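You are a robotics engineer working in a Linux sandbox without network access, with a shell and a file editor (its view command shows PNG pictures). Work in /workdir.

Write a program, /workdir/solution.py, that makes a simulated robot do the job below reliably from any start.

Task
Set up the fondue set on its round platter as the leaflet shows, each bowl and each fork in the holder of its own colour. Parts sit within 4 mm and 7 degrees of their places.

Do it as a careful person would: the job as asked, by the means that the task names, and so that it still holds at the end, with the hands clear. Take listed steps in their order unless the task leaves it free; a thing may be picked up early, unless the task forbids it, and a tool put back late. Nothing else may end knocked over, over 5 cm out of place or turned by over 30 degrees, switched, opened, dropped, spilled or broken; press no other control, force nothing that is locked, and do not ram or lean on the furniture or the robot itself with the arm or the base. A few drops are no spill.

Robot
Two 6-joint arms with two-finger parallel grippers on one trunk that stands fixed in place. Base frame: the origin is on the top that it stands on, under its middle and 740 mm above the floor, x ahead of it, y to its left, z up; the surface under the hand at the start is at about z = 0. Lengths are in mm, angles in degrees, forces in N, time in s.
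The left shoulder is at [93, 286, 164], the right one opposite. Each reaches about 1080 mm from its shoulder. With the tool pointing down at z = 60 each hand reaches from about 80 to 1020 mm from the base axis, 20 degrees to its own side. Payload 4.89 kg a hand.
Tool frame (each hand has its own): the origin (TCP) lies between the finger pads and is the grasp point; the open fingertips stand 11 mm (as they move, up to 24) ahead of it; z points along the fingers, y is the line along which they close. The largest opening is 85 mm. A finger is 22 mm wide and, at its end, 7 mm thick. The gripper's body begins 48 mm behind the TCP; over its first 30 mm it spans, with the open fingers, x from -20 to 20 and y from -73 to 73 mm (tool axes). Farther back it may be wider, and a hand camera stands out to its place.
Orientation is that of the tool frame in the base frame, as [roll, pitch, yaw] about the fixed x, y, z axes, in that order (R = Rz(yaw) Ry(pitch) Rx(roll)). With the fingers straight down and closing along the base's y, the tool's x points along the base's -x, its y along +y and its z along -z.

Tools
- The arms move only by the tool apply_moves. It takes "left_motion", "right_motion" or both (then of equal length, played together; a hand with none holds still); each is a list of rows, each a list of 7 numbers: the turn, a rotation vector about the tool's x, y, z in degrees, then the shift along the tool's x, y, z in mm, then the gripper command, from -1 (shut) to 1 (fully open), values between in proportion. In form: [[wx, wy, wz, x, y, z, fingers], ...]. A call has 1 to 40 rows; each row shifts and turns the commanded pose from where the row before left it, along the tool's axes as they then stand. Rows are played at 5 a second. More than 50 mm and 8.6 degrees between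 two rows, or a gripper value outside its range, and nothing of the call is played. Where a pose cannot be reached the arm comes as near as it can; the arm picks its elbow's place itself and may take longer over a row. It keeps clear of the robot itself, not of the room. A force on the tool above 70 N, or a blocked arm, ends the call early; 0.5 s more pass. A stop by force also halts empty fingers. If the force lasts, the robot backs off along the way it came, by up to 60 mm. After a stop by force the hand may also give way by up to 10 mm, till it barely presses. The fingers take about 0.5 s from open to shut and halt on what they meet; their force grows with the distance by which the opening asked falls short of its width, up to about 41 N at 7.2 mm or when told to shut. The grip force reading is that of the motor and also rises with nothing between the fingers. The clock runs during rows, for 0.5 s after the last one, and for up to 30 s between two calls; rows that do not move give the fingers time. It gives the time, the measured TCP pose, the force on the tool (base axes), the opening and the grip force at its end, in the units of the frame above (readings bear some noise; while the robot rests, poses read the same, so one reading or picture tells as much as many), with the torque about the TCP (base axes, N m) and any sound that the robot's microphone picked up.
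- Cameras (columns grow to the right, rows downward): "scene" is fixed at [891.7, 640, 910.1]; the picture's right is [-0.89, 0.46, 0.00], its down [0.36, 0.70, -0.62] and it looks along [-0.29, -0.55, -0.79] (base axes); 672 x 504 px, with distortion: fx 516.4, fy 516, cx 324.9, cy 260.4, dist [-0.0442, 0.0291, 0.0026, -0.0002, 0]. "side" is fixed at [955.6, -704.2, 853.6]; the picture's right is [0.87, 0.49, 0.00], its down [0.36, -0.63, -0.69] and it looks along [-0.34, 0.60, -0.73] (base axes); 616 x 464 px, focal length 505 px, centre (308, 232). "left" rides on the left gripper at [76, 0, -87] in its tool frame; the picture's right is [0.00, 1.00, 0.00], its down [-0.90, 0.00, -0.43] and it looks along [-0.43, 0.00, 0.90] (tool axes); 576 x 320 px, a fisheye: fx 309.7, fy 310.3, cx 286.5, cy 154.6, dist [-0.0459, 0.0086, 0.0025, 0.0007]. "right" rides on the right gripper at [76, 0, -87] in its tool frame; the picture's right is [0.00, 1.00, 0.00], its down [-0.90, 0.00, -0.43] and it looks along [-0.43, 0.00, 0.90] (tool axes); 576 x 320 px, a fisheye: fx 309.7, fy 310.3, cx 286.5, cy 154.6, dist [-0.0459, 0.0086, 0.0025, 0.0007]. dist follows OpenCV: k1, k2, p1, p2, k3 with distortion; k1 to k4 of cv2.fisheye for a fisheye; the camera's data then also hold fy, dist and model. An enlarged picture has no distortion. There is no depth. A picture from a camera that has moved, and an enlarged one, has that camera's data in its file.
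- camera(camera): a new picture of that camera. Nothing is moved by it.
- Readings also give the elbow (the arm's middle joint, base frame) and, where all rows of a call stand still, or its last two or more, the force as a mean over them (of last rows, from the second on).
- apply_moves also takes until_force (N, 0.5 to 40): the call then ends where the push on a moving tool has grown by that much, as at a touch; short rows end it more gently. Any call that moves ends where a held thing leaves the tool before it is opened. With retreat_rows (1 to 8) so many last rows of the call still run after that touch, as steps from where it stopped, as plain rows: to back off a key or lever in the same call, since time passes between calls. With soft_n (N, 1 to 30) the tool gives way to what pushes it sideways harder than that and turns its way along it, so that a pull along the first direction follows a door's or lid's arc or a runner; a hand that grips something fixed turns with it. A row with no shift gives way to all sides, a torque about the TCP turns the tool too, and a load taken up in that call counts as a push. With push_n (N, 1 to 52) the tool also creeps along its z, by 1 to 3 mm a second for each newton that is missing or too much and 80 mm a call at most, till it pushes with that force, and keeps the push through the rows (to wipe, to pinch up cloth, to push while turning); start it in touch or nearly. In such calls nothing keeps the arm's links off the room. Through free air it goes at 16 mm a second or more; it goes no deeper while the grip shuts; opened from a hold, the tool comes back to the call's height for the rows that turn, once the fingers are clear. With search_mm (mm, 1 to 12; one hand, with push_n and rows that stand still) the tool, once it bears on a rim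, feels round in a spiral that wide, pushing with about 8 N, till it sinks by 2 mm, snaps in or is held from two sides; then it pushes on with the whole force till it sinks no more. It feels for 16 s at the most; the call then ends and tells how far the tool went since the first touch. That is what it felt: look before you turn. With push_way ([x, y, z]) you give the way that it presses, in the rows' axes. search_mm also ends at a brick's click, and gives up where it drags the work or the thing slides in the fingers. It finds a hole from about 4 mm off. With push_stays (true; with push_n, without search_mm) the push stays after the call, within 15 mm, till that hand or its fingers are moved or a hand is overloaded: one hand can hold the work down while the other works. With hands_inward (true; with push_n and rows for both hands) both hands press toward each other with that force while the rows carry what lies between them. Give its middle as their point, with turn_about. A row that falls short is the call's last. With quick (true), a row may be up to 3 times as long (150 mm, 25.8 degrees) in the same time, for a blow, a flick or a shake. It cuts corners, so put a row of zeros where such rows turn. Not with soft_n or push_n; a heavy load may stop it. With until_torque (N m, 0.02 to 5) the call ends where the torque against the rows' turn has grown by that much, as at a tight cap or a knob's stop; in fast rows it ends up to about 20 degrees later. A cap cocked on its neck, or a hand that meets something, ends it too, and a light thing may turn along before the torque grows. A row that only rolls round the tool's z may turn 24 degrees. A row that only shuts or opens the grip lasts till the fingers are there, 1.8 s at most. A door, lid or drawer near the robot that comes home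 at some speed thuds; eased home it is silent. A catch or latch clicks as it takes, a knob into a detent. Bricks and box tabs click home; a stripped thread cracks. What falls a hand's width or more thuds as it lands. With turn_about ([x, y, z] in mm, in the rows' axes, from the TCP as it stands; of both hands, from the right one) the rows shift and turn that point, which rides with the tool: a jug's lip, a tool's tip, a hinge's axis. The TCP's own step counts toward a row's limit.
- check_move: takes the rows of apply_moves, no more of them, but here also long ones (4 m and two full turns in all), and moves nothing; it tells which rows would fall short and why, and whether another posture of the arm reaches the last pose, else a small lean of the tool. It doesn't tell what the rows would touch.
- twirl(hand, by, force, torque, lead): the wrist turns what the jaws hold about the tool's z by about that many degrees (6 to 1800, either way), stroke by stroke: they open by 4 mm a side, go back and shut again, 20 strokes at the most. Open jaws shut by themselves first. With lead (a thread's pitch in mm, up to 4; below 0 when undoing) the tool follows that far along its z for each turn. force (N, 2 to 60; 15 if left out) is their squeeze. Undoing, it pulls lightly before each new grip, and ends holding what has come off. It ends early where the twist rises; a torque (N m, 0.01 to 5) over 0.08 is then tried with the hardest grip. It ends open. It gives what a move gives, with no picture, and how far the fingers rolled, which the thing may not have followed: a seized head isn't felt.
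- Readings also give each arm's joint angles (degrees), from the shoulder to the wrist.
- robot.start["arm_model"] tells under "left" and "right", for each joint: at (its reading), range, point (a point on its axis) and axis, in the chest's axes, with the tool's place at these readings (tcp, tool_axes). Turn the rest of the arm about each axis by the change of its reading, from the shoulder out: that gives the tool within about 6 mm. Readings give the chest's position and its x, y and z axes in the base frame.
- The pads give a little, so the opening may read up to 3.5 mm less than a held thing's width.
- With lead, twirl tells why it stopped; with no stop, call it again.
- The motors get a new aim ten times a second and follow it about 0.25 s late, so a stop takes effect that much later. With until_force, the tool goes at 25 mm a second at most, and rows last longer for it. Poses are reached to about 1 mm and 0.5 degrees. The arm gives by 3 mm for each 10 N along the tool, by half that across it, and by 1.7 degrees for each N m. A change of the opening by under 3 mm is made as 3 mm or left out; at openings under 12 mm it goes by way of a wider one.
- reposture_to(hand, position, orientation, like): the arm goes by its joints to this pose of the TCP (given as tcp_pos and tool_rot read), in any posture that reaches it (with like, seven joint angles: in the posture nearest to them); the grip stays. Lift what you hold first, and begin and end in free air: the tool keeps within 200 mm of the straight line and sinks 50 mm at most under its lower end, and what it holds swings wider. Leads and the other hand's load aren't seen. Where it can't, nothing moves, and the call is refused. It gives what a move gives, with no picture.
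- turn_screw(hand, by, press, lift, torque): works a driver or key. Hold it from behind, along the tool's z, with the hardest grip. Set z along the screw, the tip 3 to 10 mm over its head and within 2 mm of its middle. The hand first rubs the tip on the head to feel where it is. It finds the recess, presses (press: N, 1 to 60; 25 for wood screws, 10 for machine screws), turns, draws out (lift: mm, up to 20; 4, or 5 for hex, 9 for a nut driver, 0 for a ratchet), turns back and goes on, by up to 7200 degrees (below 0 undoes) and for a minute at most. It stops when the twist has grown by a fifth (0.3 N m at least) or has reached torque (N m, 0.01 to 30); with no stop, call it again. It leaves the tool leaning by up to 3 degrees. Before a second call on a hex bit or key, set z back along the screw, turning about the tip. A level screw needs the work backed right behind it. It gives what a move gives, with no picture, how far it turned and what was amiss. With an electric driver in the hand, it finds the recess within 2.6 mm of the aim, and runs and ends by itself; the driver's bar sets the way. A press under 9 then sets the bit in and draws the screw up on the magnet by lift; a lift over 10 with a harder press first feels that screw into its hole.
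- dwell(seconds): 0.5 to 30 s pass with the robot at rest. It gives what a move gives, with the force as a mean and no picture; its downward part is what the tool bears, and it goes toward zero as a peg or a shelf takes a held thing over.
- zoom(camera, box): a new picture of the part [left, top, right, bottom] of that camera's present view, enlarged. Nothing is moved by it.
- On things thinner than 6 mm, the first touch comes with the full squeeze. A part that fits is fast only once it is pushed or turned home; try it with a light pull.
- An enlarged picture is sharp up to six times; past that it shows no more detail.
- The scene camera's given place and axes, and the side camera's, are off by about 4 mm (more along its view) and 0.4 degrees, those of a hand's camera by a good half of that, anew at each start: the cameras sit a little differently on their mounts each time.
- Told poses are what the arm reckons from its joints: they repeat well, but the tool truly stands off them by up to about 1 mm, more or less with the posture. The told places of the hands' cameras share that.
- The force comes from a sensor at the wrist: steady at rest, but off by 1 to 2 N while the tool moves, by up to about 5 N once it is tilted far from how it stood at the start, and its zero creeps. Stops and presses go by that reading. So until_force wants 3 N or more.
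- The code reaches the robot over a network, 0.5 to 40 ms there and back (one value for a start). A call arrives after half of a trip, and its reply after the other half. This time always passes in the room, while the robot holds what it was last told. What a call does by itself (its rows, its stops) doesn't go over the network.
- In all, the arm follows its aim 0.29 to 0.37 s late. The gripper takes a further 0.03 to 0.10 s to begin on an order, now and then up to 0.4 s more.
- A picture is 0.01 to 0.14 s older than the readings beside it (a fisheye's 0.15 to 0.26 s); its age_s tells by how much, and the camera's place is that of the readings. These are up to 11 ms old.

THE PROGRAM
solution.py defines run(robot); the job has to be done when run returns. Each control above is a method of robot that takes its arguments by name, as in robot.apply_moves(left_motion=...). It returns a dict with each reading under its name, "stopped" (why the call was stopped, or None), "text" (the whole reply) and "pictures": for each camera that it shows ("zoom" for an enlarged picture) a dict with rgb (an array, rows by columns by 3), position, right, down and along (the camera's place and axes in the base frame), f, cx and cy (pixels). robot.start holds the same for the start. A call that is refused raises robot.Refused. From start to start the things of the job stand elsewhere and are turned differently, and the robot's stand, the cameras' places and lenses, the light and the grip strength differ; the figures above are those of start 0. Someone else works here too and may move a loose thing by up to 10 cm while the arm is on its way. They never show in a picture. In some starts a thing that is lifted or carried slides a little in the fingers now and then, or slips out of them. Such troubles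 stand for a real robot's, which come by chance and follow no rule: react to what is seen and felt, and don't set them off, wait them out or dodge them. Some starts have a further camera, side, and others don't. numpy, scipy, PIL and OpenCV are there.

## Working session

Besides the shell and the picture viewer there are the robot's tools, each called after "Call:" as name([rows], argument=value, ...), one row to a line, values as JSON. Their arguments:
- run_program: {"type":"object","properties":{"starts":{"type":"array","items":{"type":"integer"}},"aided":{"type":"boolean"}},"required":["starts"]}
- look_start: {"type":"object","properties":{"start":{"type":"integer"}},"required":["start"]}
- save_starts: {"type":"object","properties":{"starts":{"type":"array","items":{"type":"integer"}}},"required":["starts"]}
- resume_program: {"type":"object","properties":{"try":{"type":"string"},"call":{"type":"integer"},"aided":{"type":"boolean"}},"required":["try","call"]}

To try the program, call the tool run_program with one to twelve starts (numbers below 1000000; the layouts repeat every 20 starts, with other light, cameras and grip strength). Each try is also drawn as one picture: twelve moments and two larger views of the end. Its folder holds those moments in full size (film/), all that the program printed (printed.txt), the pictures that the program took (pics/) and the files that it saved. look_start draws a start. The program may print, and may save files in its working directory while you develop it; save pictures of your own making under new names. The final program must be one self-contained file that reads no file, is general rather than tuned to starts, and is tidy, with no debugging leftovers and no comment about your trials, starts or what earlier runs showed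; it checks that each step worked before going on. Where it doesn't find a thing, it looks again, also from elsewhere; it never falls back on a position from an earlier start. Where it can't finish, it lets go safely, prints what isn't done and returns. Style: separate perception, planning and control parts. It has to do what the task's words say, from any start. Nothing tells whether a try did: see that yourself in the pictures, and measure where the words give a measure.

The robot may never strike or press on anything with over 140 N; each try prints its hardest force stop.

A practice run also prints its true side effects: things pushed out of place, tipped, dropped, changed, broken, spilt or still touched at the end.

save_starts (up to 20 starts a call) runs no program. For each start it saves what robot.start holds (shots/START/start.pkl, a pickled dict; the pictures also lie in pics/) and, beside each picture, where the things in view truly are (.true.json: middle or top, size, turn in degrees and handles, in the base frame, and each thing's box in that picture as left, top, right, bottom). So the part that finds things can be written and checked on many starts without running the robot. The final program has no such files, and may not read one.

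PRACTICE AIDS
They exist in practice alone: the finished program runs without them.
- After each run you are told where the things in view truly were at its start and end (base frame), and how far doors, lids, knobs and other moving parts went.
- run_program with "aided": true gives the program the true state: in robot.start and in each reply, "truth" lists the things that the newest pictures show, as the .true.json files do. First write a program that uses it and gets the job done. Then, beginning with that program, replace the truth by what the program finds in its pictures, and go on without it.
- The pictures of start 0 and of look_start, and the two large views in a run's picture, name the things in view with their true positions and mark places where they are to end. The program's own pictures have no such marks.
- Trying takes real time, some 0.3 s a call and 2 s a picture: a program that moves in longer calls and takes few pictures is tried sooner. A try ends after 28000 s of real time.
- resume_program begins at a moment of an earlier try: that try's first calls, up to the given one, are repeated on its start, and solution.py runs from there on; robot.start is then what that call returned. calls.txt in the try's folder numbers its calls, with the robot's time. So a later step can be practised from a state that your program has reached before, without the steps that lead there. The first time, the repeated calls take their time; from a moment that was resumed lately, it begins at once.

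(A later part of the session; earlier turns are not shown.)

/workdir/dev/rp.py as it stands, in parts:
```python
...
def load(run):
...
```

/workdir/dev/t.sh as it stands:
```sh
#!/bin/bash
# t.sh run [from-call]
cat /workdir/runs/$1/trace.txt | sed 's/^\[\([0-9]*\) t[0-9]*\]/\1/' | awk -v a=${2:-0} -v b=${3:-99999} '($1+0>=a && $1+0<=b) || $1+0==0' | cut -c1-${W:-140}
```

```bash
cd /workdir && W=170 dev/t.sh 023_start1 0 70 | grep -v 'there?' | head -20; python3 - <<'E'
exec(open('dev/rp.py').read())
C=load('023_start1')
for i in range(31,44):
    n,kw,r=C[i]
    print(i,n,r.get('left_tcp_pos'),r.get('left_tool_rot'),r.get('stopped'))
E
```

```text
30 stock (530.7 4.4 0.0 h0.1 t0.0) 0.33
30   spot green fork (570.5 47.6 55.1 h-33.6 t103.0) 0.38 1.0 (248.5 568.2 7.6 h0.0 t0.0) 0.3 0.72
30   spot purple fork (676.1 440.6 8.2 h-0.0 t0.0) 0.42 0.99
30   spot blue fork (600.4 441.1 6.9 h-0.0 t0.0) 0.43 0.99
32 grip green fork (696.8 -36.4 40.9 h-18.0 t13.0) 52.71
36 inspect green fork (570.4 48.1 49.9 h-34.1 t102.0) [33.9 37.8] 0.97
36 grip green fork (696.2 -37.1 38.3 h-18.4 t12.0) 47.73
38 at grip False [0.2 0.3 0.1]
39   confirm (0.1 -0.0 0.2 h-0.0 t0.0) 0.34 0.98
41 lifted 12.2
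42 presented (586.6 119.6 103.6 h-29.6 t0.6) [567.6 130.2 254.2]
42 grip green fork (584.8 120.4 300.2 h0.4 t0.6) 2.72
46 inspect green fork (603.0 126.0 105.5 h-29.5 t5.2) [ 6.9 18.6] 0.0
46 MISHAP green fork it is not where it was seen
55 grip green fork (696.2 -37.1 38.3 h-18.4 t12.0) 52.73
59 inspect green fork (570.3 48.3 48.8 h-34.0 t101.7) [37.9 36.7] 0.98
59 grip green fork (696.3 -36.6 38.0 h-18.3 t11.7) 47.59
61 at grip False [ 0.3 -0.7 -1. ]
62   confirm (-0.1 -0.3 0.2 h0.0 t0.1) 0.34 0.98
64 lifted 12.2
31 apply_moves [482.0, 480.5, 358.9] [-179.9, -25.4, 179.8] None
32 apply_moves [481.9, 480.7, 358.9] [-179.8, -25.4, 179.8] None
33 apply_moves [676.9, 41.5, 148.1] [176.3, -12.9, 162.8] None
34 zoom None None None
35 apply_moves [697.2, -36.3, 107.0] [176.6, -12.4, 162.7] None
36 zoom None None None
37 apply_moves [696.2, -37.3, 90.9] [177.1, -11.5, 162.1] None
38 apply_moves [696.1, -36.8, 38.2] [176.8, -12.0, 162.2] None
39 zoom None None None
40 apply_moves [696.5, -36.6, 38.6] [176.8, -11.9, 162.0] None
41 apply_moves [696.4, -36.6, 57.6] [176.8, -12.0, 162.1] None
42 apply_moves [567.6, 130.2, 254.2] [15.3, 89.8, -14.2] None
43 apply_moves [567.6, 130.1, 254.2] [15.4, 89.8, -14.1] None
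```

```bash
cd /workdir && ls && wc -l src/*.py && ls dev
```

```text
build.py
dev
mont.py
pics
runs
shots
solution.py
src
start0
tr.py
v
   97 src/1_geometry.py
  270 src/2_shapes.py
  509 src/3_perception.py
  241 src/4_planning.py
  130 src/5_scene.py
  106 src/6_control.py
  418 src/7_job.py
 1771 total
c1.py
c2.py
c3.py
c4.py
cal.pkl
cal0.pkl
cal9.pkl
cal_022_start1.pkl
cal_022_start11.pkl
cal_022_start12.pkl
cal_022_start2.pkl
cal_022_start4.pkl
cal_022_start5.pkl
cal_left.pkl
cal_right.pkl
core.py
dump_all.py
dump_held.py
e1.py
e2.py
e3.py
e4.py
e5.py
ed.py
forkv.pkl
held_022_start1.pkl
held_022_start11.pkl
held_022_start12.pkl
held_022_start2.pkl
held_022_start4.pkl
held_022_start5.pkl
hl.py
j1.py
j2.py
leafv.pkl
m1.py
m2.py
m3.py
m4.py
m5.py
m6.py
mlog.py
res.py
rp.py
src_v1
src_v2
src_v3
sv_0.pkl
sv_11.pkl
sv_12.pkl
sv_3.pkl
sv_7.pkl
sv_9.pkl
t.sh
truth.py
wrap.py
xlib.py
```

```bash
cd /workdir && cat src/1_geometry.py src/2_*.py
```

```text
"""Sets up a fondue set on its platter with two arms and their hand cameras.

Sections: geometry, shapes, perception, planning, control, the job.
Lengths are in mm, angles in degrees, forces in N; a pose is a 4 x 4 matrix.
"""
from collections import Counter
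from contextlib import contextmanager, suppress
from copy import copy
from dataclasses import dataclass, field
from functools import cached_property, lru_cache
from itertools import cycle, islice, product

import cv2
import numpy as np
from numpy.linalg import inv, norm
from scipy.optimize import least_squares, linear_sum_assignment
from scipy.spatial.transform import Rotation


# =============================================================================
# Geometry
# =============================================================================

def frame(position=(0, 0, 0), axes=np.eye(3)):
    pose = np.eye(4)
    pose[:3, :3], pose[:3, 3] = axes, position
    return pose


def shift(x=0.0, y=0.0, z=0.0):
    return frame((x, y, z))


def turn(x=0.0, y=0.0, z=0.0):
    return frame(axes=Rotation.from_rotvec([x, y, z], degrees=True).as_matrix())


def polar(radius, angle, z=0.0):
    """The pose at this radius and angle, with its x axis pointing outward."""
    return turn(z=angle) @ shift(radius, 0, z)


def carry(pose, points):
    return np.asarray(points, float) @ pose[:3, :3].T + pose[:3, 3]


def nudged(pose, steps, pivot):
    """The poses reached by each row of steps: a shift, and a turn about the pivot."""
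    steps = np.atleast_2d(steps)
    turns = Rotation.from_rotvec(steps[:, 3:], degrees=True).as_matrix()
    poses = np.tile(np.eye(4), (len(steps), 1, 1))
    poses[:, :3, :3] = turns @ pose[:3, :3]
    poses[:, :3, 3] = pivot + steps[:, :3] + turns @ (pose[:3, 3] - pivot)
    return poses


def rotation_vector(pose):
    return Rotation.from_matrix(pose[:3, :3]).as_rotvec(degrees=True)


def wrap(angle, period=360.0):
    return (angle + period / 2) % period - period / 2


def heading(pose):
    """The turn about the vertical, read from the pose's y axis."""
    return np.degrees(np.arctan2(-pose[0, 1], pose[1, 1]))


def tilt(pose):
    return np.degrees(np.arccos(np.clip(pose[2, 2], -1, 1)))


def upright(pose, z):
    """The same place and heading, standing level at height z."""
    return shift(pose[0, 3], pose[1, 3], z) @ turn(z=heading(pose))


def apart(first, second):
    """The horizontal distance between two poses."""
    return norm(first[:2, 3] - second[:2, 3])


def segment(start, end, spacing):
    count = max(2, int(norm(np.subtract(end, start)) / spacing) + 1)
    return np.linspace(start, end, count)


def revolve(radius, z, spacing, least=1):
    count = max(least, int(2 * np.pi * radius / spacing))
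    angle = np.linspace(0, 2 * np.pi, count, endpoint=False)
    return np.stack([radius * np.cos(angle), radius * np.sin(angle), np.full(count, z)], 1)


DOWN = turn(y=180)


# =============================================================================
# Shapes: the parts of the set and the robot's hand
# =============================================================================

class Solid:
    """A body turned about its z axis, with the edges that a camera can see on it.

    section: its outline in (r, z); rims: visible circles (r, z); walls: stretches
    (r0, z0, r1, z1) that show a silhouette; lines: straight edges of attachments.
    A plain body shows no contrast against itself, so only its contour counts.
    """
    CELL = 0.25

    def __init__(self, section, rims=(), walls=(), lines=(), plain=False):
        self.section = np.array(section, float)
        self.rims, self.walls, self.lines, self.plain = rims, walls, lines, plain
        self.radius, self.height = self.section.max(0)

    @cached_property
    def _filled(self):
        cells = np.round(self.section / self.CELL).astype(np.int32) + [0, 4]
        filled = cv2.fillPoly(np.zeros(cells.max(0)[::-1] + 5, np.uint8), [cells], 1)
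        return cv2.erode(filled, np.ones((5, 5), np.uint8)).astype(bool)

    @cached_property
    def skin(self):
        """Points that cover the whole surface."""
        corners = zip(self.section, np.roll(self.section, -1, 0))
        rings = [revolve(r, z, 1.5) for a, b in corners for r, z in segment(a, b, 1.5)]
        return np.concatenate(rings + [segment(a, b, 1.5) for a, b in self.lines])

    def edges(self, eye):
        """Edge points and their directions, for a camera at eye."""
        points, ways = [np.zeros((0, 3))], [np.zeros((0, 3))]
        for r, z in self.rims:
            ring = revolve(r, z, 2.2 * np.sqrt(r / 7), 16)
            points.append(ring)
            ways.append(np.cross([0, 0, 1 / r], ring))
        lines = list(self.lines)
        for (r0, z0, r1, z1), side in product(self.walls, (-1, 1)):
            reach = (r0 + (r1 - r0) * (eye[2] - z0) / (z1 - z0)) / (norm(eye[:2]) + 1e-6)
            if abs(reach) < 0.9:
                angle = np.arctan2(eye[1], eye[0]) + side * np.arccos(reach)
                c, s = np.cos(angle), np.sin(angle)
                lines.append(((r0 * c, r0 * s, z0), (r1 * c, r1 * s, z1)))
        for start, end in lines:
            way = np.subtract(end, start)
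            points.append(segment(start, end, max(3.5, norm(way) / 24)))
            ways.append(np.tile(way / norm(way), (len(points[-1]), 1)))
        return np.concatenate(points), np.concatenate(ways)

    def blocks(self, points, eye, behind=False):
        """Whether the body lies between each point and the eye (or behind the point)."""
        rays = eye - points
        rays /= norm(rays, axis=1, keepdims=True)
        offset = [0, 0, self.height / 2] - points
        along = (offset * rays).sum(1)
        room = self.radius ** 2 + self.height ** 2 / 4 - (offset ** 2).sum(1) + along ** 2
        near = np.flatnonzero(room > 0)
        t = along[near, None] + np.sqrt(room[near, None]) * np.linspace(-1, 1, 90)
        probes = points[near, None] + t[..., None] * rays[near, None]
        rows, columns = self._filled.shape
        r = np.minimum(np.hypot(probes[..., 0], probes[..., 1]) / self.CELL + 0.5, columns - 1)
        z = np.clip(probes[..., 2] / self.CELL + 4.5, 0, rows - 1)
        blocked = np.zeros(len(points), bool)
        blocked[near] = (self._filled[z.astype(int), r.astype(int)] & (behind | (t > 0))).any(1)
        return blocked


def tube(inner, outer, height, top_face, walls=False):
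    section = [(inner, 0), (outer, 0), (outer, height), (top_face[0], height),
               (inner, height - top_face[0] + inner)]
    return Solid(section, [(r, height) for r in top_face],
                 [(outer, 5, outer, height - 3)] if walls else ())


def post(radius, height):
    return Solid([(0, 0), (radius, 0), (radius, height), (0, height)])


def alone(solid):
    """A model is a list of solids with their poses; this one has a single solid."""
    return [(solid, np.eye(4))]


def placed(model, pose):
    return [(solid, pose @ at) for solid, at in model]


PLATTER_TOP, PLATTER_RADIUS, MAT_TOP = 22.0, 150.0, 12.0
RING_PLACES = [polar(118, 180 + 72 * k, PLATTER_TOP) for k in range(5)]
TUBE_PLACES = [polar(126, 72 * k, PLATTER_TOP) for k in range(5)]
SOCKET_PLACES = [polar(68, 180 + 120 * k, PLATTER_TOP) for k in range(3)]
BOWL_RING = tube(24.5, 28.6, 6, (26.3, 28.4))
FORK_TUBE = tube(5.75, 10.5, 60, (7.3, 10.0), walls=True)
SOCKET = tube(4.3, 9.5, 12, (5.3, 8.9))
PLATTER = (alone(Solid([(0, 0), (150, 0), (150, 22), (0, 22)], [(149.5, 22)]))
           + [(tube(28.5, 32.6, 6, (30.3, 32.4)), shift(z=PLATTER_TOP))]
           + [(BOWL_RING, at) for at in RING_PLACES]
           + [(FORK_TUBE, at) for at in TUBE_PLACES]
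           + [(SOCKET, at) for at in SOCKET_PLACES])

CUP = alone(Solid([(0, 0), (28, 0), (28, 34), (26.6, 34), (25, 32.4), (25, 4), (0, 4)],
                  [(28, 33.8), (25, 33.5), (28, 0.8)], [(28, 3, 28, 31)]))
TIN = alone(Solid([(0, 0), (23, 0), (23, 21), (0, 21)],
                  [(21, 21), (22.7, 20.5), (23, 1)], [(23, 3, 23, 18)]))
CROWN = alone(Solid([(13, 0), (24, 0), (24, 6), (29, 6), (29, 16), (13, 16)],
                    [(28.6, 15.9), (13.5, 15.9), (28.8, 6.2)]))
LEG = alone(Solid([(0, 0), (4, 0), (4, 11), (7, 11), (7, 81), (4, 81), (4, 92), (0, 92)],
                  [(4, 1), (7, 11.3), (7, 80.7), (4, 91)], [(7, 13, 7, 79), (4, 83, 4, 90)],
                  plain=True))
SPOKE = [((57, 4.5, 3), (37, 4.5, 3)), ((57, -4.5, 3), (37, -4.5, 3))]
EYE = Solid([(4.7, 0), (10.5, 0), (10.5, 9), (4.7, 9)],
            [(10.5, 8.7), (10.5, 0.3), (4.7, 8), (4.7, 1)], plain=True)
TRIVET = (alone(Solid([(59, 0), (74, 0), (74, 9), (61, 9), (59, 7)],
                      [(73.8, 8.5), (73.7, 0.3), (59, 6.5), (59, 0.8)], plain=True,
                      lines=[carry(turn(z=120 * k), line) for k in range(3) for line in SPOKE]))
          + [(EYE, polar(68, 180 + 120 * k)) for k in range(3)])
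BOWL = alone(Solid([(0, 0), (23.3, 0), (23.3, 8), (27.9, 20), (27.9, 35), (24.9, 35),
                    (24.9, 20), (20, 4), (0, 4)],
                   [(27.9, 35), (24.9, 35), (23.2, 0.8)], [(27.9, 21, 27.9, 33)]))
HANDLE = [((76, 17.5, 57), (90, 17.5, 57)), ((76, -17.5, 57), (90, -17.5, 57)),
          ((92, -15, 57), (92, 15, 57))]
PAN = alone(Solid([(0, 0), (57, 0), (57, 8), (74, 35), (74, 72), (70.2, 72), (70.2, 35),
                   (53, 5), (0, 5)], [(74.1, 71.8), (70.25, 71.8), (52.1, 5)],
                  lines=[carry(turn(z=side), line) for side in (90, 270) for line in HANDLE]))
GUARD = alone(Solid([(65, 0), (68.5, 0), (68.5, 6), (76.6, 6), (76.6, 7.7), (40, 9), (40, 24.2),
                     (37.4, 24.2), (37.2, 5.4), (65, 7)], [(39.9, 23.6), (37.5, 24.1), (37.15, 5.4), (76.6, 7.4)]))
FORK = alone(Solid([(0, 0), (4, 0), (4, 23), (2, 30), (2, 135), (4, 135), (6.2, 146), (6.2, 187), (6.45, 187),
                    (6.45, 213), (4.5, 215), (0, 215)], [(4, 135), (6.45, 187), (6.2, 213.5)],
                   [(2.05, 50, 2.05, 132), (4, 135, 6.2, 146), (6.2, 147, 6.2, 184), (6.45, 188, 6.45, 212)]))
CAP = alone(Solid([(0, 187), (6.45, 187), (6.45, 213), (4.5, 215), (0, 215)],
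                  [(6.45, 187), (6.2, 213.5)], [(6.45, 188, 6.45, 212)], plain=True))
NECK = alone(Solid(FORK[0][0].section, [(4, 135)], [(4, 135, 6.2, 146)]))
CAP_EDGE = 186.5

LEAFLET_CORNERS = np.array([(0, -212, 1), (0, 212, 1), (-147, 212, 264), (-147, -212, 264)], float)
LEAFLET = alone(Solid([(0, 0), (1, 0), (1, 1)],
                      lines=list(zip(LEAFLET_CORNERS, np.roll(LEAFLET_CORNERS, -1, 0)))))


def leaflet_points(pose, spacing):
    a, b, c, d = carry(pose, LEAFLET_CORNERS)
    return np.concatenate([segment(*ends, spacing) for ends in zip(segment(a, d, spacing), segment(b, c, spacing))])


@dataclass(frozen=True)
class Kind:
    """What a sort of part looks like, and how it is held and seated.

    paint: rings (colour, r, z) on it, None standing for the part's own colour;
    width: what the fingers close on; tips: the height on it that they reach down to;
    depth: how far it enters its holder while it is held; play: its room there to each side;
    fall: how far it sinks on when it is let go; rims: radii of the circles on its top;
    period: its symmetry (0 if round); wall: the radius of the wall that the fingers pinch
    (0 if they go across it); spots: the angles at which it may be held; firm: whether its
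    holder can bear being felt over for the hole.
    For rods only: stand: what it stands in at first; bar: the stretch (z0, z1) that has its
    colour; waist: the height at which it is taken when it lies; lean: how far it is leant
    against its holder before it is let go.
    """
    model: list
    paint: list
    width: float
    tips: float
    depth: float
    play: float
    fall: float = 0.0
    rims: tuple = ()
    period: float = 0.0
    wall: float = 0.0
    spots: tuple = tuple(range(0, 360, 15))
    firm: bool = False
    stand: Solid = None
    bar: tuple = ()
    waist: float = 0.0
    lean: float = 0.0

    @property
    def radius(self):
        return self.model[0][0].radius

    @property
    def height(self):
        return self.model[0][0].height

    @property
    def hull(self):
        """Points spread thinly over its surface."""
        return np.vstack([carry(at, solid.skin[::7]) for solid, at in self.model])

    def shown(self, pose):
        """The model of a loose part in this pose: an upright rod's foot is hidden in its stand."""
        return self.model + alone(self.stand) if self.stand and tilt(pose) < 20 else self.model

    def poses_alike(self, pose):
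        """The poses that look the same, apart from turns about its axis: a leg's two ends are alike."""
        return [pose, pose @ shift(z=self.height) @ turn(x=180)] if self.model is LEG else [pose]

    @property
    def clearance(self):
        """How far the hand rises from its grip to hover clear of the part."""
        return self.height - self.tips + 20 + 0.5 * self.radius


KINDS = {
    "cup": Kind(CUP, [("grey", 16, 34), ("grey", 26.5, 34)], 56, 11, 6, 0.6, rims=(28, 25), firm=True),
    "tin": Kind(TIN, [("sky", 8, 21), ("sky", 17, 21)], 46, 11, 10, 1.5, fall=20, rims=(22,)),
    "crown": Kind(CROWN, [("gold", 16, 16), ("gold", 26, 16)], 58, 6.5, 6, 0.5, rims=(28.5, 13.5),
                  firm=True),
    "leg": Kind(LEG, [("dark", 2, z) for z in (25, 45, 65, 80)], 14, 42, 11, 0.5,
                stand=post(11, 12), bar=(11, 81), waist=22),
    "trivet": Kind(TRIVET, [("dark", 63, 9), ("dark", 70, 9)], 15, 1.5, 11, 0.6, rims=(74, 59),
                   period=120, wall=66.5, spots=tuple(range(30, 360, 60))),
    "bowl": Kind(BOWL, [(None, 26.4, 35)], 55, 16, 6, 1.0, rims=(27.9, 24.9)),
    "pan": Kind(PAN, [("orange", 72, 72)], 4, 38, 5, 1.4, rims=(74, 70.2), period=180, wall=72.1,
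                spots=tuple(side + angle for side in (0, 180) for angle in range(-45, 46, 15))),
    "guard": Kind(GUARD, [("grey", 50, 10), ("grey", 68, 10)], 3, 11.5, 7, 1.3, rims=(38.7, 76.5), wall=38.7),
    "fork": Kind(FORK, [(None, 2, 195), (None, 2, 208)], 13, 172, 60, 1.5,
                 stand=post(11, 70), bar=(187, 215), waist=151, lean=3.0),
}

COLOURS = ("red", "yellow", "green", "blue", "purple")
# Each shade: hue and its half width, the range of saturation, the range of brightness against white.
YELLOW = (53, 14, 0.33, 9, 0.4, 9)
PAINTS = {
    "red": [(2, 11, 0.33, 9, 0.25, 9)],
    "yellow": [YELLOW],
    "green": [(118, 42, 0.17, 9, 0.15, 9)],
    "blue": [(230, 18, 0.2, 9, 0.15, 9)],
    "purple": [(288, 30, 0.16, 9, 0.15, 9)],
    "sky": [(205, 14, 0.35, 9, 0.4, 9)],
    "gold": [(39, 13, 0.62, 9, 0.2, 9), YELLOW],
    "orange": [(14, 10, 0.48, 9, 0.4, 9)],
    "grey": [(0, 360, -1, 0.36, 0.25, 9)],
    "dark": [(0, 360, -1, 0.4, -1, 0.48), (0, 360, -1, 9, -1, 0.24)],
}

WIDEST = 85.0
CAMERA_PLACE = np.array([76.0, 0.0, -87.0])
CAMERA_PITCH = 25.45


def finger_reach(opening):
    """How far the fingertips stand ahead of the TCP."""
    return np.sqrt(57 ** 2 - (opening / 2 - 5.5) ** 2) - 32.4


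def hand_boxes(opening):
    """The hand as boxes (low corner, high corner) in the tool frame; fingers first."""
    tip, pad = finger_reach(opening), opening / 2
    finger = [((-11, pad, tip - 38), (11, pad + 7.5, tip)),
              ((-8, pad, tip - 45), (8, pad + 14, tip - 6)),
              ((-15, pad, tip - 60), (15, pad + 22, tip - 36)),
              ((-15, pad, tip - 62), (15, pad + 31, tip - 43)),
              ((-20, 0, -100), (20, 62 + opening / 6, -48))]
    mirrored = [((a[0], -b[1], a[2]), (b[0], -a[1], b[2])) for a, b in finger]
    body = [((-40, -40, -150), (40, 40, -72)), ((-58, -25, -130), (0, 25, -78)),
            ((40, -25, -135), (102, 25, -78))]
    return np.array(finger + mirrored + body, float)


def hand_blocks(points, eye, opening):
    """Whether the fingers lie between each point and the eye (all in the tool frame)."""
    boxes = hand_boxes(opening)[:10] + np.array([-0.8, 0.8])[:, None]
    t = (boxes - eye) / (points - eye + 1e-9)[:, None, None]
    enter, leave = t.min(2).max(2), t.max(2).min(2)
    return ((enter < leave) & (enter < 1) & (leave > 0)).any(1)
```

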